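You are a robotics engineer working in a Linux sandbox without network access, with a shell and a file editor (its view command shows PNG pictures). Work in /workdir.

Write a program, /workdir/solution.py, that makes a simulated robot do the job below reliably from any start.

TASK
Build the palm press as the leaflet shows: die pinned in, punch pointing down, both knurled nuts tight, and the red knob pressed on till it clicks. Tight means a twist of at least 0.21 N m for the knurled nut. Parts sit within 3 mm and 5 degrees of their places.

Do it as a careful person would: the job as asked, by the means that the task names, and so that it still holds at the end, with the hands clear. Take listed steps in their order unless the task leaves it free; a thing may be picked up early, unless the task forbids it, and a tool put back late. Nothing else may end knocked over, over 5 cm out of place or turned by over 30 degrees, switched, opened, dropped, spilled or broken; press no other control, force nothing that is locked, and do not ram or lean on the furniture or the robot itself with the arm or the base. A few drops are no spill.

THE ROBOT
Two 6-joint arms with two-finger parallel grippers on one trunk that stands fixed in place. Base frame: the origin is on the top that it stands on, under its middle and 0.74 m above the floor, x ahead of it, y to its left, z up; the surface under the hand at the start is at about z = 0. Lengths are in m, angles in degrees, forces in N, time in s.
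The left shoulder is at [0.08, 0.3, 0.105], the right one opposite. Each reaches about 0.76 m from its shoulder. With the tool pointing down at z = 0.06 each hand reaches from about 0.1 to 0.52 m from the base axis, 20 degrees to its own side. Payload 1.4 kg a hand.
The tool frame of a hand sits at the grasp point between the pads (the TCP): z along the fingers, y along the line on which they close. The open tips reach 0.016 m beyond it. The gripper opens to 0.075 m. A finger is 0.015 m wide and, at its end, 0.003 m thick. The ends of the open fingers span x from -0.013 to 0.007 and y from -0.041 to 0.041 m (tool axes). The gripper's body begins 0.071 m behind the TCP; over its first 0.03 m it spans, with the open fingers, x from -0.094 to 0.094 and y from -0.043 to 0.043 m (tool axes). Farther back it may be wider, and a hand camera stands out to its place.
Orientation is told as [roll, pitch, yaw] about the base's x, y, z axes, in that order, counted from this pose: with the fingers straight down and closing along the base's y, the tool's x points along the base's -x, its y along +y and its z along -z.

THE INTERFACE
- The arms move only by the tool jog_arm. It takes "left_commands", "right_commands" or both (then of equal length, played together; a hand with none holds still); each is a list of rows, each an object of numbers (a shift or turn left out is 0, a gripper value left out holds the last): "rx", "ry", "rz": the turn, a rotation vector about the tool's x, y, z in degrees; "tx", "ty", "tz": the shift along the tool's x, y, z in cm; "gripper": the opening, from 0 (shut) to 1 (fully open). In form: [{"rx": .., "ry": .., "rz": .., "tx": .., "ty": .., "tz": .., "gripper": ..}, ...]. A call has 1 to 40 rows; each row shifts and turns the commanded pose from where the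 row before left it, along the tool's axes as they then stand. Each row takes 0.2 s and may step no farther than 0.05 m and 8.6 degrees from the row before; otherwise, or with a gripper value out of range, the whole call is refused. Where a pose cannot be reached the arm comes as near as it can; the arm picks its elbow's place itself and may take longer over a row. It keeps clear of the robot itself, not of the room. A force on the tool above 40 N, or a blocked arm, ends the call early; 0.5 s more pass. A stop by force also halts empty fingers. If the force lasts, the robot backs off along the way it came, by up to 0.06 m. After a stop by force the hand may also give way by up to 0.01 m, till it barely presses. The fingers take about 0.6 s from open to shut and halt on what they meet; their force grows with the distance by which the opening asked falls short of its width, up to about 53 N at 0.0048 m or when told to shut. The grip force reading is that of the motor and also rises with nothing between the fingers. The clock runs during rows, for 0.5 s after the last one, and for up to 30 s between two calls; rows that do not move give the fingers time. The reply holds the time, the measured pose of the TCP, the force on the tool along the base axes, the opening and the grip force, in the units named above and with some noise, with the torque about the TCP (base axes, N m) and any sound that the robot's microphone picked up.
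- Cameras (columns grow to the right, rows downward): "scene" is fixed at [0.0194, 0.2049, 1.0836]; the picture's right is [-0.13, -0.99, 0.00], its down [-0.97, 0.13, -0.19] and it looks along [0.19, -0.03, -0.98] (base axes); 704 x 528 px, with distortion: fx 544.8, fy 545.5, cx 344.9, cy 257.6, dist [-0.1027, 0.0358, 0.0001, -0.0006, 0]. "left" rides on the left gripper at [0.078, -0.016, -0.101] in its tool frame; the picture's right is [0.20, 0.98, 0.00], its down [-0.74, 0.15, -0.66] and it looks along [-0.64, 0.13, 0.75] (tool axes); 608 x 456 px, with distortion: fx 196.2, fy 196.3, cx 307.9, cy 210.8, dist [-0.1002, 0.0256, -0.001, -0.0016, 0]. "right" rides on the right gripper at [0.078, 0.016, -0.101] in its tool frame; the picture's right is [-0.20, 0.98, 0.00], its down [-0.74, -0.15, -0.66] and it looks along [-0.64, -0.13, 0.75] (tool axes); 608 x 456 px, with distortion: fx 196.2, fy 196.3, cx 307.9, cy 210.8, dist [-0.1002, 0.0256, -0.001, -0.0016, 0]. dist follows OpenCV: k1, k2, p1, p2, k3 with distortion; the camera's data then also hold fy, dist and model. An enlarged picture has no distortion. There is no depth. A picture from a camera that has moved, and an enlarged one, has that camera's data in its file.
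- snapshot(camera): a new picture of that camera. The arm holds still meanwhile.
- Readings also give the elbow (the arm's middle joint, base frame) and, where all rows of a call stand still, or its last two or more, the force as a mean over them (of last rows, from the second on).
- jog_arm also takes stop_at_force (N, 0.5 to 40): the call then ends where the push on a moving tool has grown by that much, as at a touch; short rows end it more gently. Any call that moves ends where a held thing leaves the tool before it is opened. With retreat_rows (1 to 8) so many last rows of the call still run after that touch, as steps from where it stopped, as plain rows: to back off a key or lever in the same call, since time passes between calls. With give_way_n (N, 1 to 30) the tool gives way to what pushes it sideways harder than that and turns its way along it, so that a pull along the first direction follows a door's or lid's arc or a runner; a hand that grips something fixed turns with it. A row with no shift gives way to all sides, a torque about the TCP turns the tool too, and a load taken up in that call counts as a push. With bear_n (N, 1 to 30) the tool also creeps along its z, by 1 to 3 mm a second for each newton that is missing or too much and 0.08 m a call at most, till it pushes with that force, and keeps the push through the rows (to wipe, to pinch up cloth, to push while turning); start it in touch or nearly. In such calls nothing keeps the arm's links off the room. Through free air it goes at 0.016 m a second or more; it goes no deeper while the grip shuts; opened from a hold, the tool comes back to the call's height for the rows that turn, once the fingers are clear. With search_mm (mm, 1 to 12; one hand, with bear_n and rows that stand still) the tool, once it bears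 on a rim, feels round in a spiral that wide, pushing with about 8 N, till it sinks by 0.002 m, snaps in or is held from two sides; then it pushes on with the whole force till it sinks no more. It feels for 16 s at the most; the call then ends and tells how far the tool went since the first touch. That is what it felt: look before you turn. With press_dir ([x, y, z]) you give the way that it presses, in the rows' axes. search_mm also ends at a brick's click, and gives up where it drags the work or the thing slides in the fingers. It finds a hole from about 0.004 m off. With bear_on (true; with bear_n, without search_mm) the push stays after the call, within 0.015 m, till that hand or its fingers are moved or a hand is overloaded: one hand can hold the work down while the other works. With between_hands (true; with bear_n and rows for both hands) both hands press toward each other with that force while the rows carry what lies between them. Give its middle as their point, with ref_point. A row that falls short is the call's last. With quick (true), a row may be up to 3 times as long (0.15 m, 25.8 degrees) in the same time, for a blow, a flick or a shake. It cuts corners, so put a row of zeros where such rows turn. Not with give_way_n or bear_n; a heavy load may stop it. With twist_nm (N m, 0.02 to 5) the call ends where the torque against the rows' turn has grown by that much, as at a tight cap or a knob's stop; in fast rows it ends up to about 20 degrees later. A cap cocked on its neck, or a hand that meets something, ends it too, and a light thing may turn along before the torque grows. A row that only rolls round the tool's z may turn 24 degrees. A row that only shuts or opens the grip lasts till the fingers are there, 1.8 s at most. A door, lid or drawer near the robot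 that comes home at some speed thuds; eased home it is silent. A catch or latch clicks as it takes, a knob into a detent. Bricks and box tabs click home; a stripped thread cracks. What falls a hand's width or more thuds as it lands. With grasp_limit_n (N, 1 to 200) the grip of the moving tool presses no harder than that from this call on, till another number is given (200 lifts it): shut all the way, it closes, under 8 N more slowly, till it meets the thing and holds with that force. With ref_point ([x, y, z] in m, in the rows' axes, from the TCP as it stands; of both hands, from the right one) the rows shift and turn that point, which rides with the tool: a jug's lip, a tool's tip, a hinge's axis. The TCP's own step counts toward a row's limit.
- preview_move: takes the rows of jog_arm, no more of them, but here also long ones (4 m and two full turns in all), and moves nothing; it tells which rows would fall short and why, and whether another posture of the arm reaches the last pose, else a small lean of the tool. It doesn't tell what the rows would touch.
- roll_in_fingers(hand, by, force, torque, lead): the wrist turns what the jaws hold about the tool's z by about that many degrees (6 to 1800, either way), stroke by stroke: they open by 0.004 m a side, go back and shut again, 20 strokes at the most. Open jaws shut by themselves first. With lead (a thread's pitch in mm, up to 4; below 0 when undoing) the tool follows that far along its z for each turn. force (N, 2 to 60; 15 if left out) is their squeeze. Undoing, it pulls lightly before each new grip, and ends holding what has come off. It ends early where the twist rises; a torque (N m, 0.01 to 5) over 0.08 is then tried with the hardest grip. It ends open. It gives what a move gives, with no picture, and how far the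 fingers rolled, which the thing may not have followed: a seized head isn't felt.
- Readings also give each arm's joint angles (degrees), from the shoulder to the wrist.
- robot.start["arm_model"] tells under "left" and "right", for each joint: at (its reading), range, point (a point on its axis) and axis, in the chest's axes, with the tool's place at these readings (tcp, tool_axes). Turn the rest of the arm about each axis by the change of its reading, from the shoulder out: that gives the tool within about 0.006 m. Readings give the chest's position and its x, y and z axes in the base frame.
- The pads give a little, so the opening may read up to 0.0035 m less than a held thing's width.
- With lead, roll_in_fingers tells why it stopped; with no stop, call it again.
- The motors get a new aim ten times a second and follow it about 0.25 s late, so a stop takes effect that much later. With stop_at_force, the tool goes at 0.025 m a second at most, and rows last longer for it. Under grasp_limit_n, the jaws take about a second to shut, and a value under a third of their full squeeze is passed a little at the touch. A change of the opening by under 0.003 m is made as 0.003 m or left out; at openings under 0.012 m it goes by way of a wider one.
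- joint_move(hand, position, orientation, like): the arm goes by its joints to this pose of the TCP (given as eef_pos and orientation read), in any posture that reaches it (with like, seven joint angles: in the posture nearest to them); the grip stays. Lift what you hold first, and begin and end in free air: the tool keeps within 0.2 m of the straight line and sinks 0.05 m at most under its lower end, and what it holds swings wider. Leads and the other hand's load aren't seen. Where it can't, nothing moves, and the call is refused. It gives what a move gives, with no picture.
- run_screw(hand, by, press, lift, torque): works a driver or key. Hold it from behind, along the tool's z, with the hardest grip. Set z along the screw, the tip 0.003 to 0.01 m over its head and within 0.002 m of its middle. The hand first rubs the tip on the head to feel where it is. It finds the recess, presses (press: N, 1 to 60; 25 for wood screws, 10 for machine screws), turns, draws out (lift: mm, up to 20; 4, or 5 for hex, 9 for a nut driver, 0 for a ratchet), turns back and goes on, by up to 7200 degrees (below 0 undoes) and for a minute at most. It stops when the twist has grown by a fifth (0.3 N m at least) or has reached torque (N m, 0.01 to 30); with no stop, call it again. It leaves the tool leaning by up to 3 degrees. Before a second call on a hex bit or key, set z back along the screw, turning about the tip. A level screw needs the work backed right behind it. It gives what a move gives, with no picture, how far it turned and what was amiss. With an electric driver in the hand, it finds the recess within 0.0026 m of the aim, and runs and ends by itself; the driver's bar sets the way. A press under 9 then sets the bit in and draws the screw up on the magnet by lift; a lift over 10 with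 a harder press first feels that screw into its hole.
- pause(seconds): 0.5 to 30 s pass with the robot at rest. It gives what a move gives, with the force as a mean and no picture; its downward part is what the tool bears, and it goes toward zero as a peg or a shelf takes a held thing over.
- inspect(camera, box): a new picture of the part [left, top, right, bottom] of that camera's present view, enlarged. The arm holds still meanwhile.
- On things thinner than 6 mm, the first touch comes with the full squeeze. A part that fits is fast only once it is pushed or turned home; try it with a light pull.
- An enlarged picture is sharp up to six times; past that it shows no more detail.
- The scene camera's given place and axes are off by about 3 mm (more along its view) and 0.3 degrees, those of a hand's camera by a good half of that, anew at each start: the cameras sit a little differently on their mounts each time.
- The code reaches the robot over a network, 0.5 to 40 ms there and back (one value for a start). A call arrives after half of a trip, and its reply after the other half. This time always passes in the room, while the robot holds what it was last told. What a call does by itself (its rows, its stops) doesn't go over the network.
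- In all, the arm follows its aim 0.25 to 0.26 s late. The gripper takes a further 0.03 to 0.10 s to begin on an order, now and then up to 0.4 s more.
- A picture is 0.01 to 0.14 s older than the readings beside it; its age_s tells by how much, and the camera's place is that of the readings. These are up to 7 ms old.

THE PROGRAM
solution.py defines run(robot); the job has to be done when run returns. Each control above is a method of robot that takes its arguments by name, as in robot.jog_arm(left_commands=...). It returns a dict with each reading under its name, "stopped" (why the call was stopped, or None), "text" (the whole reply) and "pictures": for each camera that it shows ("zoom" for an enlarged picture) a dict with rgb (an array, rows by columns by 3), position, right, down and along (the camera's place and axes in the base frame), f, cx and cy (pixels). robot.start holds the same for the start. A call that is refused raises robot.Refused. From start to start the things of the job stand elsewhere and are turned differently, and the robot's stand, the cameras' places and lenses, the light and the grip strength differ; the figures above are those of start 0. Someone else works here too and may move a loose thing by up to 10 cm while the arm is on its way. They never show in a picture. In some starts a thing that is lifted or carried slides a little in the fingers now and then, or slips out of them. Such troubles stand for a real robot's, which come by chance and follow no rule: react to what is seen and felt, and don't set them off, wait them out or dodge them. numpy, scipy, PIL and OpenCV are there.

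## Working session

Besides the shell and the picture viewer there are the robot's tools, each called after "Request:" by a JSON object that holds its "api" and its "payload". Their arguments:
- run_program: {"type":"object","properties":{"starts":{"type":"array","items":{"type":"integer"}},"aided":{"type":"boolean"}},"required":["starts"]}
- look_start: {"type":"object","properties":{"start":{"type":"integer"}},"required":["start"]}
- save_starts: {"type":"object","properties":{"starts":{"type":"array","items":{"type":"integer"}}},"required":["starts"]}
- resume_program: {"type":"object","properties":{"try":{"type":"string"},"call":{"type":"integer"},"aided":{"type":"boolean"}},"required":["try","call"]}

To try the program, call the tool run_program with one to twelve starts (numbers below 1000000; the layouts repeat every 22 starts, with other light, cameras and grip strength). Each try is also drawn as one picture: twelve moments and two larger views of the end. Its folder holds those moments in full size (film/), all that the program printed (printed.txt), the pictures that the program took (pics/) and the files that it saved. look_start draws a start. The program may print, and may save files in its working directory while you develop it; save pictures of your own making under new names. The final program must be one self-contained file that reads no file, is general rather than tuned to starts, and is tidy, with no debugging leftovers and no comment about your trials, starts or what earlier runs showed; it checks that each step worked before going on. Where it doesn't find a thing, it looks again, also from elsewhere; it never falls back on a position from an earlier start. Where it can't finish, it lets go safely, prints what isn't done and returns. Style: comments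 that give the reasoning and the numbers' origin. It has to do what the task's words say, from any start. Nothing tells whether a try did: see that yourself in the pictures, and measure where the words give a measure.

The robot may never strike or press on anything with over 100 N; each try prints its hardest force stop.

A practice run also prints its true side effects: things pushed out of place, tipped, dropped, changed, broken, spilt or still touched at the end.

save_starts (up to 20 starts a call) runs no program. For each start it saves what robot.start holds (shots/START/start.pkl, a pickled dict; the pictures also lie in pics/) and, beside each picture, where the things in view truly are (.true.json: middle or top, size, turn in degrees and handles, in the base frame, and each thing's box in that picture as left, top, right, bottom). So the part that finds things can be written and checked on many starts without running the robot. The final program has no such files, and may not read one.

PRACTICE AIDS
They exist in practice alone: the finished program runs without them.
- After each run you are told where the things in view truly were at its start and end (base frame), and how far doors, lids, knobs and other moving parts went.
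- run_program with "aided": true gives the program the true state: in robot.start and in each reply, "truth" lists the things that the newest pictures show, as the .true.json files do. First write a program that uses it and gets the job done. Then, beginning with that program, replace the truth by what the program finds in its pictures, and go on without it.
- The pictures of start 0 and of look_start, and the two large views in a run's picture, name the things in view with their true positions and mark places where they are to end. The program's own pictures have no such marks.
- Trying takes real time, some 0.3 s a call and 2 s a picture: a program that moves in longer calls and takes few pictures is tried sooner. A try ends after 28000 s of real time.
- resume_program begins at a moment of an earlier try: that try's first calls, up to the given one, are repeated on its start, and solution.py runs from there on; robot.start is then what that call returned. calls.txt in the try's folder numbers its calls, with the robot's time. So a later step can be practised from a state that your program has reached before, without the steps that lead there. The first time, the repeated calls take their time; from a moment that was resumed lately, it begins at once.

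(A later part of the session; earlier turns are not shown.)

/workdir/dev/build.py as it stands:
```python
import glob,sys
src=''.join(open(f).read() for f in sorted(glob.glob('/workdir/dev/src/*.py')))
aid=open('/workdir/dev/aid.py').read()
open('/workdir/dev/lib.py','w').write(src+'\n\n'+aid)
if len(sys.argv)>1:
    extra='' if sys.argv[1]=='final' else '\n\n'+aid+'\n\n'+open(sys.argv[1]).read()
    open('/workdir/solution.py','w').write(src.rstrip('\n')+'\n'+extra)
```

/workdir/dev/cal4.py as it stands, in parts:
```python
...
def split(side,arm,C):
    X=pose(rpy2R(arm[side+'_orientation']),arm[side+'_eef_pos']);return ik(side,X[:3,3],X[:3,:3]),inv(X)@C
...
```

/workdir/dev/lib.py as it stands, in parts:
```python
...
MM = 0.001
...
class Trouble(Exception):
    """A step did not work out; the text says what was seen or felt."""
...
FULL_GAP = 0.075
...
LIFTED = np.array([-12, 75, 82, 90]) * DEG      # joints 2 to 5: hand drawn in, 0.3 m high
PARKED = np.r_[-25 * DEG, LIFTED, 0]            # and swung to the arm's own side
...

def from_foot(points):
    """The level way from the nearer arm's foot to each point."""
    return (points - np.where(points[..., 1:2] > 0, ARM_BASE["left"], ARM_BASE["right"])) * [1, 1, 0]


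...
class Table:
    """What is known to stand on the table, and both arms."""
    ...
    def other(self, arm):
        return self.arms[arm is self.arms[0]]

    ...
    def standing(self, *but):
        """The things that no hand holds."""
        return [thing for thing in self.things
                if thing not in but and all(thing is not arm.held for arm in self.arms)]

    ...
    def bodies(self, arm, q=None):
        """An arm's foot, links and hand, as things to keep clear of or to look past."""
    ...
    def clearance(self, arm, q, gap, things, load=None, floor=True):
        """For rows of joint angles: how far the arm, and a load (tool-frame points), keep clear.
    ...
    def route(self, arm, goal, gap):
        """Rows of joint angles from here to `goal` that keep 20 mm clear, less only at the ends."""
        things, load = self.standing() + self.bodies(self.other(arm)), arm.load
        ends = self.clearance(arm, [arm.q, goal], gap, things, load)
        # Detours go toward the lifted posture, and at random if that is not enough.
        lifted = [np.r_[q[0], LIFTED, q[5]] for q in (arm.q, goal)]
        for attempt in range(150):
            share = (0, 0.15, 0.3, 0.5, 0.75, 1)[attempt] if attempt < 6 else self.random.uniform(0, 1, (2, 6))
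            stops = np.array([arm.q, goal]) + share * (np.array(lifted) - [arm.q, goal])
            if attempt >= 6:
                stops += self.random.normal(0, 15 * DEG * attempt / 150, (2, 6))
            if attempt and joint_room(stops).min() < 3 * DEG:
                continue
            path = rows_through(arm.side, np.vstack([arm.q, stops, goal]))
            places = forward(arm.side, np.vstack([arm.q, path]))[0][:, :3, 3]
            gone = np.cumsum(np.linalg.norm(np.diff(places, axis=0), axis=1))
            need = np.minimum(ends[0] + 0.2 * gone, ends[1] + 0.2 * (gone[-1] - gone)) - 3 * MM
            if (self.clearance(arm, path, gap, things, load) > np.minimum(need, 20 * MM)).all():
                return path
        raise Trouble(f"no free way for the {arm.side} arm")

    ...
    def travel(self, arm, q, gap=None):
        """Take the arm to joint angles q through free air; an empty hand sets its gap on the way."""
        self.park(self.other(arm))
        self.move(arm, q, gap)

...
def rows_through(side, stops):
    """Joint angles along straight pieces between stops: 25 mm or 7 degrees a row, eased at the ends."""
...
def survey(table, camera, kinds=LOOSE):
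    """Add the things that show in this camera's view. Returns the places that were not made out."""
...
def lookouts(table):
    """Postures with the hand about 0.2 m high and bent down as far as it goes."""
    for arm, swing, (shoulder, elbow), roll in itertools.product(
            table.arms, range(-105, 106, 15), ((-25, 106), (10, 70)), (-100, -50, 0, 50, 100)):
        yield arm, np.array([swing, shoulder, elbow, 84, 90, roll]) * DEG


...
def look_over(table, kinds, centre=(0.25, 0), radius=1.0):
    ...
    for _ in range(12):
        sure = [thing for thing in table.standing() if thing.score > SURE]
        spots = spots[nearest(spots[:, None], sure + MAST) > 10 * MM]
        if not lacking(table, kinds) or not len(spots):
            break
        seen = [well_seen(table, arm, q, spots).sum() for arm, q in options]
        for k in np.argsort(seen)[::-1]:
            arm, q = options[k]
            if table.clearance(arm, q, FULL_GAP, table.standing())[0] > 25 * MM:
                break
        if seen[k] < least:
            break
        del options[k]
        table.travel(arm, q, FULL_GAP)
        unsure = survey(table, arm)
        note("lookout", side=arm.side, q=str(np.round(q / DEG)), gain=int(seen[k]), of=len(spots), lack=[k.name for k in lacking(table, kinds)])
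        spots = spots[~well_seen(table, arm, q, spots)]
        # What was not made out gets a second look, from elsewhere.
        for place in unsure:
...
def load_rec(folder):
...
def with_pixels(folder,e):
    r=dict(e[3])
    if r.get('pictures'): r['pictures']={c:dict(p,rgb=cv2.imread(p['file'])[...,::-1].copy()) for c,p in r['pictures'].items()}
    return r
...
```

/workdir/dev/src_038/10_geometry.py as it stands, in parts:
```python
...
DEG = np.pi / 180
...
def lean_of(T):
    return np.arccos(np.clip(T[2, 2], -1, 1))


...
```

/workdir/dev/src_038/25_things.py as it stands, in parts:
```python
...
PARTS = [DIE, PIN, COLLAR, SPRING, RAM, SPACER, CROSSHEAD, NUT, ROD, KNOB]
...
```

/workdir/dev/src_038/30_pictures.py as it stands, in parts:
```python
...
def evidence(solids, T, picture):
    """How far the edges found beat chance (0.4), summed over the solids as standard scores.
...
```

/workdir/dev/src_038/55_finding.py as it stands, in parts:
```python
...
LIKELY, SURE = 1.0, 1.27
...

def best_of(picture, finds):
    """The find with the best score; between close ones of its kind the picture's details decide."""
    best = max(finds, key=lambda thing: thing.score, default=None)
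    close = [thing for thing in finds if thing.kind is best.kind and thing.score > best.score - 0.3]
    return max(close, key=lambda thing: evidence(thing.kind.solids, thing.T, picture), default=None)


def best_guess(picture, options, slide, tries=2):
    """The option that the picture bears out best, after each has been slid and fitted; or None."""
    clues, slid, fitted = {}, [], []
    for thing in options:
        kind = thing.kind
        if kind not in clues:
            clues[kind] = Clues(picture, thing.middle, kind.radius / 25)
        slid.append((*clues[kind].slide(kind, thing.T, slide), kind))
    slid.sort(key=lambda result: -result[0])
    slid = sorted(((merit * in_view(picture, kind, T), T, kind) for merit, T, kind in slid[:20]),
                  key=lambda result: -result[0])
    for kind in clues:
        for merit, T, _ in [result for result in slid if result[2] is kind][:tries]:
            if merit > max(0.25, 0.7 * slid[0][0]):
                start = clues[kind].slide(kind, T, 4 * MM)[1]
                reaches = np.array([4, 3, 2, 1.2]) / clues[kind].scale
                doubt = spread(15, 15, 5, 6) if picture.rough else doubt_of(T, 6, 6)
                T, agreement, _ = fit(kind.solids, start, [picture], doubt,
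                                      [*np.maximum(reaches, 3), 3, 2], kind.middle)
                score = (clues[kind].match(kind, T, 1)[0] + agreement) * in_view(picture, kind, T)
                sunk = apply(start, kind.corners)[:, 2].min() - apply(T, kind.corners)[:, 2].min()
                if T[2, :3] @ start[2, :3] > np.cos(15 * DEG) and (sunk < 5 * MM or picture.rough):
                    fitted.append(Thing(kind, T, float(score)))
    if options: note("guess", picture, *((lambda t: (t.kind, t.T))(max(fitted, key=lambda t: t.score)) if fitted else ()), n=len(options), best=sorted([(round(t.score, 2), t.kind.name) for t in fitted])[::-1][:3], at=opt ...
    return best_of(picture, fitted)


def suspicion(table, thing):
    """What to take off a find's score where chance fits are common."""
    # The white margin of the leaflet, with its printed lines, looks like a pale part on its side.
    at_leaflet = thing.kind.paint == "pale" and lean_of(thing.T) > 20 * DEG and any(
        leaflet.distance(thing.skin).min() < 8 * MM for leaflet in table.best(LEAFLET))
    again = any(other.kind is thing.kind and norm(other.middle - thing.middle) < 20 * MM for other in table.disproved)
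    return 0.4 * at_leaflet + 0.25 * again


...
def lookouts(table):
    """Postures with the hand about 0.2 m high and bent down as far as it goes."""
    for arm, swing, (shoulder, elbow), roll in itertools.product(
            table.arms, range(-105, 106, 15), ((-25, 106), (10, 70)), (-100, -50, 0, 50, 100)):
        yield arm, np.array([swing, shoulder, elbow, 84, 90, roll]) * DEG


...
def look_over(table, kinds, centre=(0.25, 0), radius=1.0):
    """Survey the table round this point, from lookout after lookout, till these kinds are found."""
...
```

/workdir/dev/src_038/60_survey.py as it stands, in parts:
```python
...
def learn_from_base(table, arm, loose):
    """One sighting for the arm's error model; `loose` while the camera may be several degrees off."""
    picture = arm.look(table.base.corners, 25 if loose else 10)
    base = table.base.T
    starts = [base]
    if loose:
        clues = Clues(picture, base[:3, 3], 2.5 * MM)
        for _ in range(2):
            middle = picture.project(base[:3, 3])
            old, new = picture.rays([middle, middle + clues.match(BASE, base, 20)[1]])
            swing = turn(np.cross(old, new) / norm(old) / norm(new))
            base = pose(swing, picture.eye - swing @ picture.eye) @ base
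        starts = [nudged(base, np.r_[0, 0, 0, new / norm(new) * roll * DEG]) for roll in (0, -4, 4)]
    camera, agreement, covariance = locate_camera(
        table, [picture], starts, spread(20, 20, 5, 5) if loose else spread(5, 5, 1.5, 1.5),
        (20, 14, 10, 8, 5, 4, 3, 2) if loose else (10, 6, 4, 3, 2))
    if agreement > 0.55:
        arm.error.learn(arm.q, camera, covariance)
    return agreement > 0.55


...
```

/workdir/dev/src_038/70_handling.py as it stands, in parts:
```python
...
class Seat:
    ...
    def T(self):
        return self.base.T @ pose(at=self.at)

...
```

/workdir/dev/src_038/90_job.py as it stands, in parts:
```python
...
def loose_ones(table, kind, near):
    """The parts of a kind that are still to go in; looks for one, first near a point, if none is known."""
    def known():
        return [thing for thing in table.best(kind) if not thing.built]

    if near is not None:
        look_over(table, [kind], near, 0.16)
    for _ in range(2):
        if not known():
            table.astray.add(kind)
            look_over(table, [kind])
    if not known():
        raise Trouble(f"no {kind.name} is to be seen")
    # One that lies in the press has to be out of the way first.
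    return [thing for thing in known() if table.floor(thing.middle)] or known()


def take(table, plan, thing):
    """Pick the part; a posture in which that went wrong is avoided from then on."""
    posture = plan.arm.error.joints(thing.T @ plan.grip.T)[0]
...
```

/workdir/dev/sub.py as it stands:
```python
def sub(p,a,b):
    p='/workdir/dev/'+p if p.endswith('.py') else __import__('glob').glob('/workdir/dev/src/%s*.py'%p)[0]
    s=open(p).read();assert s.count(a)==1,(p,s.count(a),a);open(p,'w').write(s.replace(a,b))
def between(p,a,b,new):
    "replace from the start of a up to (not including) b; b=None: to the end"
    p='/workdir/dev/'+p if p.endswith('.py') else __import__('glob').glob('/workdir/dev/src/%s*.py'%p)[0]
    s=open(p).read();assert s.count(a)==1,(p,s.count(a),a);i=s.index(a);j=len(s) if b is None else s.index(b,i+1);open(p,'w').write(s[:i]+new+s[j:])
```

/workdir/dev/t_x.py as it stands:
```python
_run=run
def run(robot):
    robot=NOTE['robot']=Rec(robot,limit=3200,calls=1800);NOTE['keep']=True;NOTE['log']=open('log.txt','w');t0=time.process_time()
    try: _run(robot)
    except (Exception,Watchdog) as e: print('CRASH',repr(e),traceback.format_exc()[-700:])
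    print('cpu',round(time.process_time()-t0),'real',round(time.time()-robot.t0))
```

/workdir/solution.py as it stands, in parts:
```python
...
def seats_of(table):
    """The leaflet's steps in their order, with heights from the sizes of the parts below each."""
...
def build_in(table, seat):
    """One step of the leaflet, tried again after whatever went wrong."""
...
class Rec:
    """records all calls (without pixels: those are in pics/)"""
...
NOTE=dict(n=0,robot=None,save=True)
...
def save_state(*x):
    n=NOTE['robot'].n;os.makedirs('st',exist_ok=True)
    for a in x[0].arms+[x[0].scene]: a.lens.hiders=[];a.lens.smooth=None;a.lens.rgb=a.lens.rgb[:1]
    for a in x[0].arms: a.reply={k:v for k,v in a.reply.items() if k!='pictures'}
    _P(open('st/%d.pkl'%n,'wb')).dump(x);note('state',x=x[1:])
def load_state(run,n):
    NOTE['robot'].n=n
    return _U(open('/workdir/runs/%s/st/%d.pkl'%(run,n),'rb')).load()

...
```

```bash
cd /workdir/dev; cat > e21.py <<'E'
from sub import *
between('55','def best_of(picture, finds):','def best_guess(','''def best_of(picture, finds):
    """The find with the best score; between close ones of its kind the picture's details decide."""
    if not finds:
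        return None
    best = max(finds, key=lambda thing: thing.score)
    close = [thing for thing in finds if thing.kind is best.kind and thing.score > best.score - 0.3]
    chosen = max(close, key=lambda thing: evidence(thing.kind.solids, thing.T, picture))
    if any(thing.kind is not best.kind and thing.score > best.score - 0.15 for thing in finds):
        chosen.score = min(chosen.score, SURE - 0.01)   # another kind fits as well, so it needs a second look
    return chosen


''')
sub('55','thing.kind.paint == "pale" and lean_of(thing.T) > 20 * DEG and any(','thing.kind.paint == "pale" and abs(thing.T[2, 2]) < np.cos(20 * DEG) and any(')
sub('90','''    for _ in range(2):
        if not known():
            table.astray.add(kind)
            look_over(table, [kind])
    if not known():
''','''    if not known():
        table.astray.add(kind)
        look_over(table, [kind])
    if not known():
        # It may have been taken for another part, so every loose one is looked at afresh.
        for thing in table.things:
            if thing.kind in PARTS and not thing.built:
                thing.score = min(thing.score, LIKELY)
        look_over(table, [kind])
    if not known():
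''')
E
python3 e21.py; sed -n 1,85p aid.py; cat t_seq.py
```

```text
# ---- development helpers
import pickle,time,json,os,sys,traceback
np.set_printoptions(precision=2,suppress=True,linewidth=220)
NAMES={'brass die':DIE,'red die pin':PIN,'brass collar':COLLAR,'yellow press spring':SPRING,'white spacer':SPACER,'ram plate':RAM,'green crosshead':CROSSHEAD,'knurled nut':NUT,'push rod':ROD,'red palm knob':KNOB,'pin block':BLOCK,'wooden rest':REST,'leaflet':LEAFLET,'press base':BASE}
def from_truth(t):
    k=NAMES.get(t['name'])
    if k is None:
        k=SPOOL if 'spool' in t['name'] else ROLL if 'roll' in t['name'] or 'webbing' in t['name'] else None
        if k is None: return None
    yaw=t['yaw']*DEG+(0 if k in(BLOCK,REST) else np.pi/2);c=np.array(t['centre'])
    if k is LEAFLET: return Thing(k,shift(c[0],c[1])@spin(yaw)@shift(-.029)@k.rests[0])
    return Thing(k,pose(rz(yaw),c-rz(yaw)@k.middle))
def true_things(reply): return [x for x in map(from_truth,reply['truth']) if x]
def drawn(pic,items,scale=1):
    im=cv2.resize(pic.rgb[...,::-1],None,fx=scale,fy=scale,interpolation=cv2.INTER_CUBIC)
    for solids,T in items:
        for u in outline(solids,T,pic,3)[1]: cv2.circle(im,tuple(np.round(((u+.5)*scale-.5)*16).astype(int)),8,(255,0,255),-1,cv2.LINE_AA,4)
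    return im
def mm(d): return np.r_[d[:3]*1000,d[3:]/DEG]
class Watchdog(BaseException): pass
class Rec:
    """records all calls (without pixels: those are in pics/)"""
    def __init__(s,robot,limit=900,calls=1500):
        import signal
        def ring(*a): raise Watchdog('WATCHDOG alarm')
        try: signal.signal(signal.SIGALRM,ring);signal.alarm(limit+60)
        except Exception as e: print('no alarm',e)
        s.t0=time.time();s.limit=limit;s.calls=calls
        s.robot=robot;s.start=robot.start;s.Refused=robot.Refused;s.f=open('rec.pkl','wb');s.n=0;s.dump('start',{},robot.start)
    def dump(s,name,kw,r):
        r=dict(r)
        if 'pictures' in r: r['pictures']={c:{k:v for k,v in p.items() if k!='rgb'} for c,p in r['pictures'].items()}
        pickle.dump((s.n,name,kw,r),s.f);s.f.flush()
    def __getattr__(s,name):
        def call(**kw):
            if time.time()-s.t0>s.limit or s.n>s.calls: raise Watchdog('WATCHDOG %d calls %d s'%(s.n,time.time()-s.t0))
            s.n+=1;r=getattr(s.robot,name)(**kw);s.dump(name,kw,r);return r
        return call
def load_rec(folder):
    f=open(folder+'/rec.pkl','rb');out=[]
    while True:
        try: out.append(pickle.load(f))
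        except EOFError: break
    files=sorted((x for x in os.listdir(folder+'/pics') if x.endswith('.png') and not x.startswith('000_')),key=lambda x:int(x.split('_')[0]));k=0
    for n,name,kw,r in out:
        for c,p in (r.get('pictures') or {}).items():
            if n==0: p['file']=f'{folder}/pics/000_{c}.png'
            elif k<len(files): p['file']=f'{folder}/pics/{files[k]}';k+=1
    return out
def with_pixels(folder,e):
    r=dict(e[3])
    if r.get('pictures'): r['pictures']={c:dict(p,rgb=cv2.imread(p['file'])[...,::-1].copy()) for c,p in r['pictures'].items()}
    return r
class Replay:
    class Refused(Exception): pass
    class End(BaseException): pass
    def __init__(s,folder,until=None):
        s.folder=folder;s.log=load_rec(folder);s.start=with_pixels(folder,s.log[0]);s.n=0;s.until=until
    def __getattr__(s,name):
        def call(**kw):
            s.n+=1
            if s.n>=len(s.log) or s.n==s.until or s.log[s.n][1]!=name: raise Replay.End(s.n)
            return with_pixels(s.folder,s.log[s.n])
        return call

NOTE=dict(n=0,robot=None,save=True)
def note(what,picture=None,kind=None,T=None,**kw):
    def f(v):
        if isinstance(v,np.ndarray): return str(mm(v) if v.shape==(6,) else v*1000)
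        if isinstance(v,(float,np.floating)): return '%.1fmm'%(v*1000) if abs(v)<.2 and v!=0 else '%.2f'%v
        return str(v)
    n=NOTE['robot'].n if NOTE['robot'] else 0
    if picture is not None and NOTE['save']:
        NOTE['n']+=1;os.makedirs('n',exist_ok=True);im=drawn(picture,[(kind.solids,T)] if kind else [])
        cv2.imwrite('n/%03d_%s.jpg'%(NOTE['n'],what),im[::-1,::-1] if picture.rgb.shape[1]<700 else im);what+='#%d'%NOTE['n']
    print(n,what,kind.name if kind else '',*(k+'='+f(v) for k,v in kw.items()),flush=True,file=NOTE.get('log') or sys.stdout)

class _P(pickle.Pickler):
    def persistent_id(s,o):
        if o is NOTE['robot']: return 'robot'
        if isinstance(o,(Kind,list)) and any(v is o for v in (HAND_BODY,*LOOSE,BASE,LEAFLET,ARM_FOOT,ARM_LINK,WHOLE_HAND)) or (isinstance(o,type) and o.__name__ in globals() and globals()[o.__name__] is o and o.__module__==Thing.__module__):
            for k,v in globals().items():
                if v is o: return k
class _U(pickle.Unpickler):
    def persistent_load(s,k): return NOTE['robot'] if k=='robot' else globals()[k]
def seats(tb):
    P=POSTS;S=[Seat(tb,DIE,12,0,24,[5.5],[(-18,0,0),(18,0,0)],hover=85),Seat(tb,PIN,PIN_X,0,12.6,[17,11.4],hover=75)]
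    S+=[Seat(tb,COLLAR,*p,24,[124,103],slides=True) for p in P]+[Seat(tb,SPRING,*p,44,[104,83],slides=True) for p in P]
    S+=[Seat(tb,RAM,12,0,68,[64,43],[(0,58,16),(0,-58,16)])]
    S+=[Seat(tb,SPACER,*p,98,[50,29],slides=True) for p in P]+[Seat(tb,CROSSHEAD,12,0,127,[21],[(0,58,0),(0,-58,0)])]
    return S
def setup(robot):
    tb=Table(robot);tb.things=true_things(robot.start);tb.base=next(t for t in tb.things if t.kind is BASE);tb.base.T[2,3]=0
    tb.things+=[Thing(LEAFLET,shift(.53,.16)@LEAFLET.rests[0]),Thing(BLOCK,shift(.24,-.104)@spin(-77*DEG)),Thing(SPOOL,shift(.6,.42))]
    for a in tb.arms: tb.travel(a,np.r_[-25*DEG,LIFTED,0])
    for a in tb.arms:
        calibrate(tb,a)
        x=a.error.terms;print('joints',x[:6]/DEG,'sag',x[6:10]/DEG,'foot',x[10:13]/MM,x[13:15]/DEG,'seat',mm(x[15:]))
        tb.travel(a,np.r_[-25*DEG,LIFTED,0])
    return tb
def choose(tb,seat):
    t0=time.time();cache={}
    loose=[t for t in tb.things if t.kind is seat.kind and not t.built]
    plan,thing=max(((plan_direct(tb,t,t.T,seat,cache),t) for t in loose),key=lambda p:p[0].merit);relay=False
    if plan.merit<.12:
        p2,t2=max(((plan_relay(tb,t,seat,cache),t) for t in loose),key=lambda p:p[0].merit)
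        if p2.merit*.3>plan.merit: plan,thing,relay=p2,t2,True
    if plan.merit==0: print('NO PLAN',seat.kind.name,thing.middle);return None,thing,False
    print('=====','relay' if relay else 'seat',seat.kind.name,plan.arm.side,'merit %.2f tilt %.0f pick heading %.0f seat heading %.0f release %.0f plan %.1fs'%(plan.merit,plan.grip.tilt/DEG,heading_of(thing.T@plan.grip.T)/DEG,heading_of(plan.goal@plan.grip.T)/DEG,plan.release*1000,time.time()-t0),thing.middle,plan.goal[:2,3])
    return plan,thing,relay
def run(robot):
    robot=NOTE['robot']=Rec(robot);tb=setup(robot)
    for i,seat in enumerate(seats(tb)):
      save_state(tb,i)
      for k in range(3):
        plan,thing,relay=choose(tb,seat)
        if plan is None: break
        arm=plan.arm
        for o in tb.arms:
            if o is not arm and o.q[0]>-20*DEG: tb.travel(o,np.r_[-25*DEG,LIFTED,0])
        pick(tb,arm,thing,plan.grip)
        if relay: set_down(tb,arm,plan.goal);continue
        seat_part(tb,arm,seat,plan.goal,plan.release);let_go(tb,arm,plan.goal,seat.hover-plan.release+5*MM)
        p=arm.look(thing.corners,10);note('after',p,thing.kind,thing.T);break
    save_state(tb,99)
```

```bash
cd /workdir/dev; python3 - <<'E'
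from sub import *
sub('90','thing.score = min(thing.score, LIKELY)','thing.score = min(thing.score, SURE - 0.02)')
E
cat > mkres.sh <<'E'
#!/bin/bash
# mkres.sh RUN CALL [steps] [python line run before] : solution.py that goes on from a saved state
cat > t_res.py <<F
def run(robot):
    robot=NOTE['robot']=Rec(robot,limit=2400,calls=$2+1200);NOTE['keep']=True;NOTE['log']=open('log.txt','w');t0=time.process_time()
    table,first=load_state('$1',$2)
    try:
        ${4:-pass}
        for number,seat in list(enumerate(seats_of(table)))[first:first+${3:-20}]:
            save_state(table,number);build_in(table,seat)
        print('done')
    except (Exception,Watchdog) as e: print('CRASH',repr(e),traceback.format_exc()[-700:])
    print('cpu',round(time.process_time()-t0),'real',round(time.time()-robot.t0))
F
python3 build.py t_res.py
E
chmod +x mkres.sh; ./mkres.sh 038_start113 732 1; grep -n "^ *73[0-3]\b" /workdir/runs/038_start113/calls.txt | head -5
```

```text
730:730 1133.7 s inspect
731:731 1133.7 s inspect
732:732 1134.1 s inspect
733:733 1141.6 s jog_arm
```

Request:
{"api": "resume_program", "payload": {"try": "038_start113", "call": 732, "aided": true}}

```text
start 113: the program ran to its end; ended at 1819 s after 457 calls; force stops 0; side effects: none; picture: runs/039_start113/film.png
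truly, at the start (base frame, m): brass die middle [0.109, 0.039, 0.01], turned -157.0 degrees; red die pin middle [0.227, -0.224, 0.018], turned 158.0 degrees; ram plate middle [0.547, 0.281, 0.019], turned 122.0 degrees; green crosshead middle [0.45, -0.231, 0.006], turned -81.0 degrees; push rod middle [0.287, -0.219, 0.049], turned -120.0 degrees; brass collar middle [0.252, 0.115, 0.01], turned -76.0 degrees; yellow press spring middle [0.237, 0.369, 0.02], turned -137.0 degrees; white spacer middle [0.159, -0.098, 0.014], turned 144.0 degrees; brass collar middle [0.176, 0.008, 0.01], turned -8.0 degrees; yellow press spring middle [0.322, 0.163, 0.02], turned 74.0 degrees; white spacer middle [0.337, -0.423, 0.014], turned 161.0 degrees; red palm knob middle [0.193, -0.297, 0.015], turned 175.0 degrees; knurled nut middle [0.476, 0.023, 0.009], turned -154.0 degrees; knurled nut middle [0.472, -0.033, 0.009], turned -35.0 degrees; wooden rest middle [0.405, 0.19, 0.012], turned -90.0 degrees; pin block middle [0.301, -0.196, 0.011], turned -120.0 degrees
truly, at the end (base frame, m): brass die middle [0.281, -0.02, 0.034], turned -90.0 degrees; red die pin middle [0.259, -0.02, 0.031], turned -125.0 degrees; ram plate middle [0.296, -0.02, 0.087], turned 90.0 degrees; green crosshead middle [0.297, -0.021, 0.134], turned -90.0 degrees; push rod middle [0.287, -0.219, 0.049], turned -120.0 degrees; brass collar middle [0.297, -0.078, 0.034], turned -103.0 degrees; yellow press spring middle [0.297, -0.078, 0.064], turned 121.0 degrees; white spacer middle [0.297, 0.038, 0.112], turned 175.0 degrees; brass collar middle [0.297, 0.038, 0.034], turned 29.0 degrees; yellow press spring middle [0.296, 0.038, 0.064], turned 61.0 degrees; white spacer middle [0.297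, -0.078, 0.112], turned -133.0 degrees; red palm knob middle [0.193, -0.297, 0.015], turned 175.0 degrees; knurled nut middle [0.297, 0.038, 0.149], turned 91.0 degrees; knurled nut middle [0.297, -0.078, 0.149], turned -50.0 degrees; press base middle [0.285, -0.02, 0.074], turned -90.0 degrees; pin block middle [0.301, -0.196, 0.011], turned -120.0 degrees
Trouble with the knurled nut: no free way for the left arm.
Trouble with the knurled nut: the left arm stopped: stopped in row 9 (left hand): the held thing left the tool; the commanded pose is now the measured one.
The nut is tight: it bore 0.48 N m after 6.0 turns.
done
cpu 111 real 542
```

```bash
cd /workdir/dev; grep -v "guess#\|stroke\|twist\|base#\|lower" /workdir/runs/039_start113/log.txt | cut -c1-180
```

```text
732 state  x=(11,)
751 lookout  side=right q=[ 67.   7.  70.  84.  90. 108.] gain=169 of=474 lack=['knurled nut']
760 lookout  side=right q=[-17. -23. 103.  84.  90.  50.] gain=123 of=337 lack=['knurled nut']
770 lookout  side=left q=[ -48.  -25.  105.   84.   90. -113.] gain=94 of=230 lack=['knurled nut']
782 lookout  side=left q=[  28.    7.   70.   84.   90. -104.] gain=58 of=148 lack=['knurled nut']
798 lookout  side=right q=[-30.  11.  68.  84.  90. -97.] gain=31 of=106 lack=['knurled nut']
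806 lookout  side=left q=[-16.   8.  72.  84.  90. -96.] gain=24 of=75 lack=[]
806 =====plan knurled nut merit=0.00 at=[506.02   4.11   9.03] lean=180 how=None release=0.00
806 =====relay knurled nut merit=33.73 at=[506.02   4.11   9.03] lean=180 how=('left', 0, 40, 0, -34, 60, 106) release=0.00
808 lying#84 knurled nut merit=0.38 ag=0.59 moved=[-1.02 -0.76  1.5  -0.   -0.16 -0.  ] at=[505.02   3.35  10.53]
810 lying#86 knurled nut merit=0.32 ag=0.55 moved=[-0.08  0.19  0.23 -0.06  0.21 -0.  ] at=[504.91   3.53  10.76]
821 shut  gap=28.2mm force=56.90 aim=[-0.05 -0.93 -0.42 -0.19 -0.04 -0.15] pulled=[ 0.18  0.4   0.11 -0.   -0.    0.1 ]
822 held#87 knurled nut ag=0.60 moved=[ 0.33 -0.38  0.93  0.72  0.28 -0.  ] grip=[ 1.09 -0.27 10.84]
834 TROUBLE  why=no free way for the left arm
850 lookout  side=right q=[  61.    9.   70.   84.   90. -104.] gain=149 of=474 lack=['knurled nut']
856 lookout  side=right q=[-22. -28. 108.  84.  90.  45.] gain=121 of=333 lack=['knurled nut']
863 lookout  side=left q=[-48. -25. 106.  84.  90.  44.] gain=74 of=212 lack=['knurled nut']
880 lookout  side=left q=[ 37.  11.  70.  84.  90. -49.] gain=52 of=157 lack=['knurled nut']
894 lookout  side=right q=[ 66. -24. 107.  84.  90.  99.] gain=46 of=129 lack=['knurled nut']
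908 lookout  side=right q=[-24.  10.  71.  84.  90. 106.] gain=46 of=107 lack=['knurled nut']
916 lookout  side=left q=[-86. -25. 104.  84.  90. -96.] gain=30 of=61 lack=['knurled nut']
927 lookout  side=left q=[ 0. 10. 69. 84. 90. 58.] gain=16 of=39 lack=['knurled nut']
932 lookout  side=left q=[-31.  11.  71.  84.  90.  54.] gain=16 of=39 lack=['knurled nut']
946 lookout  side=right q=[-38.   8.  69.  84.  90. -97.] gain=5 of=23 lack=['knurled nut']
958 lookout  side=right q=[-30.   9.  72.  84.  90.  -1.] gain=16 of=34 lack=['knurled nut']
970 lookout  side=right q=[18.  9. 70. 84. 90.  1.] gain=24 of=42 lack=['knurled nut']
970 =====plan knurled nut merit=19.83 at=[144.23  43.43  14.37] lean=90 how=('left', 0, 0, -123, 90, -13, 0) release=0.00
970 =====relay knurled nut merit=892.15 at=[144.23  43.43  14.37] lean=90 how=('right', 0, 10, 57, -36, 177, 44) release=0.00
972 lying#247 knurled nut merit=0.42 ag=0.68 moved=[-1.49 -0.85  1.69  0.28 -0.18  0.25] at=[142.77  42.57  16.01]
974 lying#249 knurled nut merit=0.38 ag=0.61 moved=[-0.69  0.44 -0.22  0.13 -0.09 -0.04] at=[142.08  43.01  15.77]
982 shut  gap=28.5mm force=57.50 aim=[ 0.02  0.02 -0.99 -0.13 -0.01  0.02] pulled=[ 0.  -0.  -0.1 -0.   0.  -0. ]
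983 held#250 knurled nut ag=0.68 moved=[-0.01  0.37 -0.28 -0.12  0.08 -0.05] grip=[-3.39  0.21  8.35]
1004 lookout  side=left q=[ 44. -28. 106.  84.  90.  -3.] gain=41 of=42 lack=['knurled nut']
1010 lookout  side=left q=[-20.  11.  67.  84.  90. -55.] gain=17 of=17 lack=[]
1010 =====plan knurled nut merit=470.54 at=[302.46 160.93  12.39] lean=43 how=('left', 0, -10, -4, 33, -30, 0) release=0.00
1012 lying#268 knurled nut merit=0.41 ag=0.70 moved=[-4.45 -3.16  1.45 -0.11  0.35  0.08] at=[298.05 157.79  13.81]
1014 lying#270 knurled nut merit=0.44 ag=0.69 moved=[ 0.05 -0.12  0.18  0.   -0.03 -0.01] at=[298.09 157.67  13.99]
1019 shut  gap=28.2mm force=58.00 aim=[ 0.22  0.26  0.11 -0.06  0.12  0.15] pulled=[ 0.41 -0.38  0.28 -0.   -0.2  -0.3 ]
1020 held#271 knurled nut ag=0.73 moved=[ 0.93 -0.34  0.55 -0.08 -0.32  0.05] grip=[ 1.43 -0.27 10.87]
1021 TROUBLE  why=the left arm stopped: stopped in row 9 (left hand): the held thing left the tool; the commanded pose is now the measured one
1032 lookout  side=left q=[  8. -26. 108.  84.  90.  -5.] gain=40 of=40 lack=['knurled nut']
1046 lookout  side=right q=[  46.  -26.  105.   84.   90. -101.] gain=12 of=12 lack=['knurled nut']
1060 lookout  side=right q=[40. 10. 67. 84. 90.  1.] gain=32 of=32 lack=['knurled nut']
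1060 =====plan knurled nut merit=0.00 at=[252.05  82.66   8.86] lean=0 how=None release=0.00
1060 =====relay knurled nut merit=124.06 at=[252.05  82.66   8.86] lean=0 how=('right', 0, 0, 90, 0, 90, 0) release=0.00
1062 lying#316 knurled nut merit=0.78 ag=0.59 moved=[ 0.38  1.49  0.57 -0.12 -0.03 -0.  ] at=[252.42  84.17   9.43]
1064 lying#318 knurled nut merit=0.60 ag=0.55 moved=[ 0.31  0.7  -0.15  0.04  0.04  0.  ] at=[252.73  84.86   9.28]
1071 shut  gap=28.2mm force=57.20 aim=[-0.55 -0.18 -0.54 -0.01  0.1   0.01] pulled=[-0.21 -0.1   1.48 -0.1   0.   -0.  ]
1072 held#319 knurled nut ag=0.66 moved=[ 0.08 -0.05  0.58  0.21 -0.4   0.  ] grip=[-0.22 -0.01 10.86]
1082 =====plan knurled nut merit=751.46 at=[139.67 -40.21   9.  ] lean=0 how=('right', 0, 20, 75, 20, 92, 0) release=0.00
1084 lying#320 knurled nut merit=0.71 ag=0.62 moved=[ 0.44 -0.58  0.6  -0.13  0.23  0.01] at=[140.15 -40.77   9.6 ]
1086 lying#322 knurled nut merit=0.72 ag=0.63 moved=[ 0.07 -0.81  0.02 -0.19  0.03  0.  ] at=[140.22 -41.55   9.62]
1090 shut  gap=27.3mm force=57.40 aim=[-0.24  0.33 -0.27 -0.03  0.18 -0.18] pulled=[-0.03 -1.4  -1.73 -0.19  0.06 -0.  ]
1091 held#323 knurled nut ag=0.70 moved=[-0.35 -0.06  0.45 -0.17 -0.2   0.  ] grip=[-0.77  0.36 10.34]
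1092 seating  merit=599.61 release=0.00
1094 held#324 knurled nut ag=0.72 moved=[-0.01  0.04  0.03  0.07  0.04  0.  ] grip=[-0.8   0.36 10.32]
1098 held#327 knurled nut ag=0.71 moved=[ 0.01  0.    0.01  0.01 -0.04  0.  ] grip=[-0.8   0.36 10.31]
1105 start  off=[-0.13 -0.25 -0.37 -0.04  0.06 -0.18]
1108 on stud  by=7.4mm
1189 after#332 knurled nut ag=0.65 off=[ 0.22  0.01 -0.14 -0.49  0.22  0.  ] shown=0.95
```

```bash
cd /workdir/dev; cat > o_noway.py <<'E'
from lib import *
import lib
run,src,n0=sys.argv[1],sys.argv[2],int(sys.argv[3])
class Rp:
    class Refused(Exception): pass
    def __init__(s,folder,n0):
        s.folder=folder;s.log=[e for e in load_rec(folder)];s.n=n0
        s.by={e[0]:e for e in s.log}
    def __getattr__(s,name):
        def call(**kw):
            s.n+=1;e=s.by[s.n];assert e[1]==name,(s.n,name,e[1]);return with_pixels(s.folder,e)
        return call
r=NOTE['robot']=Rp('/workdir/runs/'+run,n0);NOTE['save']=False;NOTE['log']=open('/dev/null','w')
table,first=load_state(src,n0)
old=Table.route
def route(self,arm,goal,gap):
    try: return old(self,arm,goal,gap)
    except Trouble:
        things=self.standing()+self.bodies(self.other(arm))
        print(r.n,arm.side,'from',arm.q/DEG,'to',goal/DEG,'gap',gap,arm.opening,'ends',self.clearance(arm,[arm.q,goal],gap,things,arm.load)*1000)
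        path=rows_through(arm.side,np.vstack([arm.q,np.r_[arm.q[0],LIFTED,arm.q[5]],np.r_[goal[0],LIFTED,goal[5]],goal]))
        print(self.clearance(arm,path,gap,things,arm.load)*1000)
        print(self.clearance(arm,path,gap,[],arm.load)*1000)
        print(self.clearance(arm,path,gap,[],arm.load,False)*1000)
        traceback.print_stack(limit=6);raise SystemExit
Table.route=route
for seat in seats_of(table)[first:]: build_in(table,seat)
E
ls /workdir/runs/039_start113/pics | head -3; cd /tmp; mkdir -p scratch; cd scratch; PYTHONPATH=/workdir/dev timeout 500 python3 /workdir/dev/o_noway.py 039_start113 038_start113 732 2>&1 | tail -30
```

```text
1000_zoom.json
1000_zoom.png
1001_zoom.json
Traceback (most recent call last):
  File "/workdir/dev/o_noway.py", line 1, in <module>
    from lib import *
  File "/workdir/dev/lib.py", line 6, in <module>
    import cv2
ModuleNotFoundError: No module named 'cv2'
```

```bash
cd /workdir/dev; ls /workdir/runs/039_start113/pics | sort -n | head -5;  ls /workdir/runs/039_start113/pics | wc -l; timeout 500 python3 o_noway.py 039_start113 038_start113 732 2>&1 | tail -30
```

```text
789_zoom.json
789_zoom.png
793_right.json
793_right.png
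794_zoom.json
478
                                         ~~~~~~~~^^^^^^^^^^^^
  File "/workdir/dev/lib.py", line 2618, in build_in
    arm, goal = fetch(table, seat, near)
                ~~~~~^^^^^^^^^^^^^^^^^^^
  File "/workdir/dev/lib.py", line 2520, in fetch
    loose, seatings = loose_ones(table, seat.kind, near), {}
                      ~~~~~~~~~~^^^^^^^^^^^^^^^^^^^^^^^^
  File "/workdir/dev/lib.py", line 2490, in loose_ones
    look_over(table, [kind])
    ~~~~~~~~~^^^^^^^^^^^^^^^
  File "/workdir/dev/lib.py", line 1556, in look_over
    table.travel(arm, q, FULL_GAP)
    ~~~~~~~~~~~~^^^^^^^^^^^^^^^^^^
  File "/workdir/dev/lib.py", line 1258, in travel
    self.move(arm, q, gap)
    ~~~~~~~~~^^^^^^^^^^^^^
  File "/workdir/dev/lib.py", line 1249, in move
    arm.follow(path, None if gap is None else np.full(len(path), gap))
    ~~~~~~~~~~^^^^^^^^^^^^^^^^^^^^^^^^^^^^^^^^^^^^^^^^^^^^^^^^^^^^^^^^
  File "/workdir/dev/lib.py", line 1047, in follow
    why = self.send(self.with_lead(path, free)[rows], None if gaps is None else gaps[rows])
  File "/workdir/dev/lib.py", line 1013, in send
    self.take_readings(self.robot.jog_arm(
                       ~~~~~~~~~~~~~~~~~~^
        **{self.side + "_commands": [row for row, _ in batch]}, **options))
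        ^^^^^^^^^^^^^^^^^^^^^^^^^^^^^^^^^^^^^^^^^^^^^^^^^^^^^^^^^^^^^^^^^^
  File "/workdir/dev/o_noway.py", line 11, in call
    s.n+=1;e=s.by[s.n];assert e[1]==name,(s.n,name,e[1]);return with_pixels(s.folder,e)
                              ^^^^^^^^^^
AssertionError: (750, 'jog_arm', 'inspect')
```

```bash
cd /workdir/dev; python3 - <<'E'
from sub import *
sub('aid.py',"key=lambda x:int(x.split('_')[0]));k=0","key=lambda x:int(x.split('_')[0]));k=int('zoom' in (out[0][3].get('pictures') or {}))")
E
python3 build.py;  timeout 500 python3 o_noway.py 039_start113 038_start113 732 2>&1 | tail -30
```

```text
  File "/workdir/dev/lib.py", line 2520, in fetch
    loose, seatings = loose_ones(table, seat.kind, near), {}
  File "/workdir/dev/lib.py", line 2487, in loose_ones
    look_over(table, [kind], near, 0.16)
  File "/workdir/dev/lib.py", line 1556, in look_over
    table.travel(arm, q, FULL_GAP)
  File "/workdir/dev/lib.py", line 1258, in travel
    self.move(arm, q, gap)
  File "/workdir/dev/lib.py", line 1248, in move
    path = self.route(arm, q, max(arm.opening, gap or 0))
  File "/workdir/dev/o_noway.py", line 25, in route
    traceback.print_stack(limit=6);raise SystemExit
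834 left from [ 45.05 -11.01 143.3   36.48  56.63 110.  ] to [112.22 -26.33 104.36  84.    90.     5.62] gap 0.075 0.0351 ends [30. 30.]
[ 30.    29.54  17.85   4.15   3.36  19.03  30.    30.    30.    30.    30.    30.    30.    30.    30.    30.    30.    30.    30.    30.    30.    30.    30.    30.    30.    30.    30.    30.    30.    24.42  14.69
   8.54   2.66   0.2  -11.53 -20.09 -13.06  -4.27   7.03  18.74  30.    30.    30.    30.  ]
[ 30.    30.    30.    30.    30.    30.    30.    30.    30.    30.    30.    30.    30.    30.    30.    30.    30.    30.    30.    30.    30.    30.    30.    30.    30.    30.    30.    30.    30.    24.42  14.69
   8.54   2.66   0.2  -11.53 -20.09 -13.06  -4.27   7.03  18.74  30.    30.    30.    30.  ]
[ 30.    30.    30.    30.    30.    30.    30.    30.    30.    30.    30.    30.    30.    30.    30.    30.    30.    30.    30.    30.    30.    30.    30.    30.    30.    30.    30.    30.    30.    24.42  14.69
   8.54   2.66   0.2  -11.53 -20.09 -13.06  -4.27   7.03  18.74  30.    30.    30.    30.  ]
```

```bash
cd /workdir/dev; python3 - <<'E'
from sub import *
sub('55','''            if table.clearance(arm, q, FULL_GAP, table.standing())[0] > 25 * MM:
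                break
        if seen[k] < least:''','''            # Some lookouts lie beyond the mast, with no way there and back.
            if (table.clearance(arm, q, FULL_GAP, table.standing())[0] > 25 * MM
                    and table.clearance(arm, np.linspace(PARKED, q, 16), FULL_GAP, []).min() > 20 * MM):
                break
        if seen[k] < least:''')
E
grep "state  x=(9,)" /workdir/runs/038_start139/log.txt; cat > o_look.py <<'E'
from lib import *
class R: n=0
NOTE['robot']=R()
t,k=load_state('038_start139',97)
for arm in t.arms:
  for se in ((-25,106),(10,70)):
    s=''
    for sw in range(60,106,15):
        s+=' %d:'%sw
        for roll in (-100,-50,0,50,100):
            q=np.array([sw,*se,84,90,roll])*DEG
            a=t.clearance(arm,q,FULL_GAP,t.standing())[0]>25*MM;b=t.clearance(arm,np.linspace(PARKED,q,16),FULL_GAP,[]).min()>20*MM
            s+='#' if a and b else 'x' if a else '.'
    print(arm.side,se,s)
E
python3 build.py; python3 o_look.py
```

```text
578 state  x=(9,)
left (-25, 106)  60:##### 75:##### 90:##### 105:#####
left (10, 70)  60:##### 75:##### 90:#.... 105:.....
right (-25, 106)  60:##### 75:##### 90:##### 105:#####
right (10, 70)  60:##### 75:##### 90:#.... 105:.....
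```

```bash
cd /workdir/dev; python3 - <<'E'
from sub import *
sub('55','''            # Some lookouts lie beyond the mast, with no way there and back.
            if (table.clearance(arm, q, FULL_GAP, table.standing())[0] > 25 * MM
                    and table.clearance(arm, np.linspace(PARKED, q, 16), FULL_GAP, []).min() > 20 * MM):
                break
''','''            if table.clearance(arm, q, FULL_GAP, table.standing())[0] > 25 * MM:
                break
''')
sub('55','''        table.travel(arm, q, FULL_GAP)
        unsure = survey(table, arm)
''','''        try:
            table.travel(arm, q, FULL_GAP)
        except NoWay:
            continue
        unsure = survey(table, arm)
''')
sub('50','''        # Detours go toward the lifted posture, and at random if that is not enough.
        lifted = [np.r_[q[0], LIFTED, q[5]] for q in (arm.q, goal)]
        for attempt in range(150):
            share = (0, 0.15, 0.3, 0.5, 0.75, 1)[attempt] if attempt < 6 else self.random.uniform(0, 1, (2, 6))
            stops = np.array([arm.q, goal]) + share * (np.array(lifted) - [arm.q, goal])
            if attempt >= 6:
                stops += self.random.normal(0, 15 * DEG * attempt / 150, (2, 6))
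''','''        # Detours go toward the lifted posture: at both ends alike, then at one more than at the
        # other, and at random if that is not enough.
        lifted = [np.r_[q[0], LIFTED, q[5]] for q in (arm.q, goal)]
        shares = sorted(itertools.product((0, 0.15, 0.3, 0.5, 0.75, 1), repeat=2), key=lambda two: two[0] != two[1])
        for attempt in range(200):
            share = np.c_[[*shares[attempt]]] if attempt < len(shares) else self.random.uniform(0, 1, (2, 6))
            stops = np.array([arm.q, goal]) + share * (np.array(lifted) - [arm.q, goal])
            if attempt >= len(shares):
                stops += self.random.normal(0, 15 * DEG * attempt / 200, (2, 6))
''')
sub('50','raise Trouble(f"no free way for','raise NoWay(f"no free way for')
sub('50','''def from_foot(points):''','''class NoWay(Trouble):
    """No path to a posture keeps clear of things."""


def from_foot(points):''')
E
python3 build.py; cat > o_r2.py <<'E'
from lib import *
class R: n=0
NOTE['robot']=R()
t,k=load_state('038_start113',732)
arm=t.arms[0];t.arms[1].q=PARKED.copy()
rng=np.random.default_rng(1)
arm.q=np.array([45.05,-11.01,143.3,36.48,56.63,110])*DEG
print(len(t.route(arm,np.array([112.22,-26.33,104.36,84,90,5.62])*DEG,.075)))
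ops=[q+rng.normal(0,1.5*DEG,6)*[3,1,1,0,0,3] for a,q in lookouts(t) if a is arm]
ops=[q for q in ops if t.clearance(arm,q,FULL_GAP,t.standing())[0]>25*MM]+[PARKED]*20
bad=0;t0=time.time()
for _ in range(300):
    a,b=rng.choice(len(ops),2,replace=False);arm.q=ops[a]
    try: t.route(arm,ops[b],.075)
    except NoWay: bad+=1;print(ops[a]/DEG,ops[b]/DEG)
print(bad,time.time()-t0)
E
python3 o_r2.py; ./mkres.sh 038_start139 578 1 "mv=pose(at=table.base.T[:3,3])@shift(.003,-.002)@spin(3.5*DEG)@pose(at=-table.base.T[:3,3]);[setattr(t,'T',mv@t.T) for t in table.things if t.built or t is table.base]"
```

```text
42
[108.27 -24.23 104.98  84.    90.   106.8 ] [  3.91 -24.46 105.36  84.    90.   109.59]
1 5.991390943527222
```

Request:
{"api": "resume_program", "payload": {"try": "038_start139", "call": 578, "aided": true}}

```text
start 139: the program ran to its end; ended at 860 s after 50 calls; force stops 0; side effects: none; picture: runs/040_start139/film.png
truly, at the start (base frame, m): brass die middle [0.309, 0.403, 0.01], turned 151.0 degrees; red die pin middle [0.273, -0.155, 0.018], turned -71.0 degrees; ram plate middle [0.524, 0.267, 0.019], turned 92.0 degrees; green crosshead middle [0.358, -0.227, 0.006], turned -70.0 degrees; push rod middle [0.141, -0.172, 0.049], turned -87.0 degrees; brass collar middle [0.417, 0.026, 0.01], turned 85.0 degrees; yellow press spring middle [0.225, 0.111, 0.02], turned -19.0 degrees; white spacer middle [0.317, -0.33, 0.014], turned 84.0 degrees; brass collar middle [0.177, 0.036, 0.01], turned -124.0 degrees; yellow press spring middle [0.293, 0.108, 0.02], turned 72.0 degrees; white spacer middle [0.234, -0.422, 0.014], turned 96.0 degrees; red palm knob middle [0.347, -0.484, 0.015], turned 36.0 degrees; knurled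 nut middle [0.435, -0.055, 0.009], turned -174.0 degrees; knurled nut middle [0.185, -0.307, 0.009], turned -158.0 degrees; wooden rest middle [0.405, 0.19, 0.012], turned -90.0 degrees; blue cord spool middle [0.635, 0.44, 0.045], turned -90.0 degrees
truly, at the end (base frame, m): brass die middle [0.28, -0.02, 0.034], turned -90.0 degrees; red die pin middle [0.259, -0.02, 0.031], turned -56.0 degrees; ram plate middle [0.296, -0.019, 0.087], turned 90.0 degrees; green crosshead middle [0.296, -0.021, 0.134], turned -90.0 degrees; push rod middle [0.141, -0.172, 0.049], turned -87.0 degrees; brass collar middle [0.298, -0.078, 0.034], turned 89.0 degrees; yellow press spring middle [0.297, -0.079, 0.064], turned 30.0 degrees; white spacer middle [0.297, -0.078, 0.112], turned -174.0 degrees; red palm knob middle [0.347, -0.484, 0.015], turned 36.0 degrees; knurled nut middle [0.435, -0.055, 0.009], turned -174.0 degrees; knurled nut middle [0.185, -0.307, 0.009], turned -158.0 degrees; press base middle [0.285, -0.02, 0.074], turned -90.0 degrees; pin block middle [0.139, -0.145, 0.011], turned -87.0 degrees; wooden rest middle [0.405, 0.19, 0.012], turned -90.0 degrees; leaflet middle [0.592, -0.069, 0.133], turned -88.0 degrees; blue cord spool middle [0.635, 0.44, 0.045], turned -90.0 degrees
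Trouble with the crosshead: the press is not where it was seen.
done
cpu 6 real 50
```

```bash
cd /workdir/dev; grep "follow\|base#\|TROUBLE\|after" /workdir/runs/040_start139/log.txt | awk '!s[$1$2~/base/?$1:$0]++' | cut -c1-140 | head; grep "follow\|TROUBLE\|after" /workdir/runs/040_start139/log.txt | cut -c1-150; python3 - <<'E'
from sub import *
sub('55','''    """Postures with the hand about 0.2 m high and bent down as far as it goes."""''','''    """Postures with the hand about 0.2 m high and bent down as far as it goes, swung as far as the mast."""''')
sub('55','range(-105, 106, 15)','range(-105, 91, 15)')
E
python3 build.py; sed -i 's/range(300)/range(1500)/' o_r2.py; python3 o_r2.py
```

```text
593 base#5 press base ag=0.23 moved=[-0.36  1.98 -3.11 -0.32  0.06  0.12]
593 TROUBLE  why=the press is not where it was seen
600 follow#7 press base ag=0.75 moved=[-4.25  1.2  -0.41  0.01 -0.02 -3.64]
606 base#9 press base ag=0.65 moved=[-1.04  0.19 -0.78 -0.32  0.05 -0.28]
610 base#12 press base ag=0.98 moved=[ 0.06  0.06 -0.07  0.02 -0.01  0.02]
627 base#13 press base ag=0.42 moved=[-0.48  0.72  0.97  0.04 -0.06  0.26]
628 after#16 crosshead ag=0.80 off=[-0.32 -0.36 -0.44 -0.16 -1.01 -0.05] shown=0.94
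593 TROUBLE  why=the press is not where it was seen
600 follow#7 press base ag=0.75 moved=[-4.25  1.2  -0.41  0.01 -0.02 -3.64]
628 after#16 crosshead ag=0.80 off=[-0.32 -0.36 -0.44 -0.16 -1.01 -0.05] shown=0.94
42
0 26.01052451133728
```

```bash
cd /workdir/dev; python3 build.py t_x.py; cp -r src src_041
```

```text
(no output)
```

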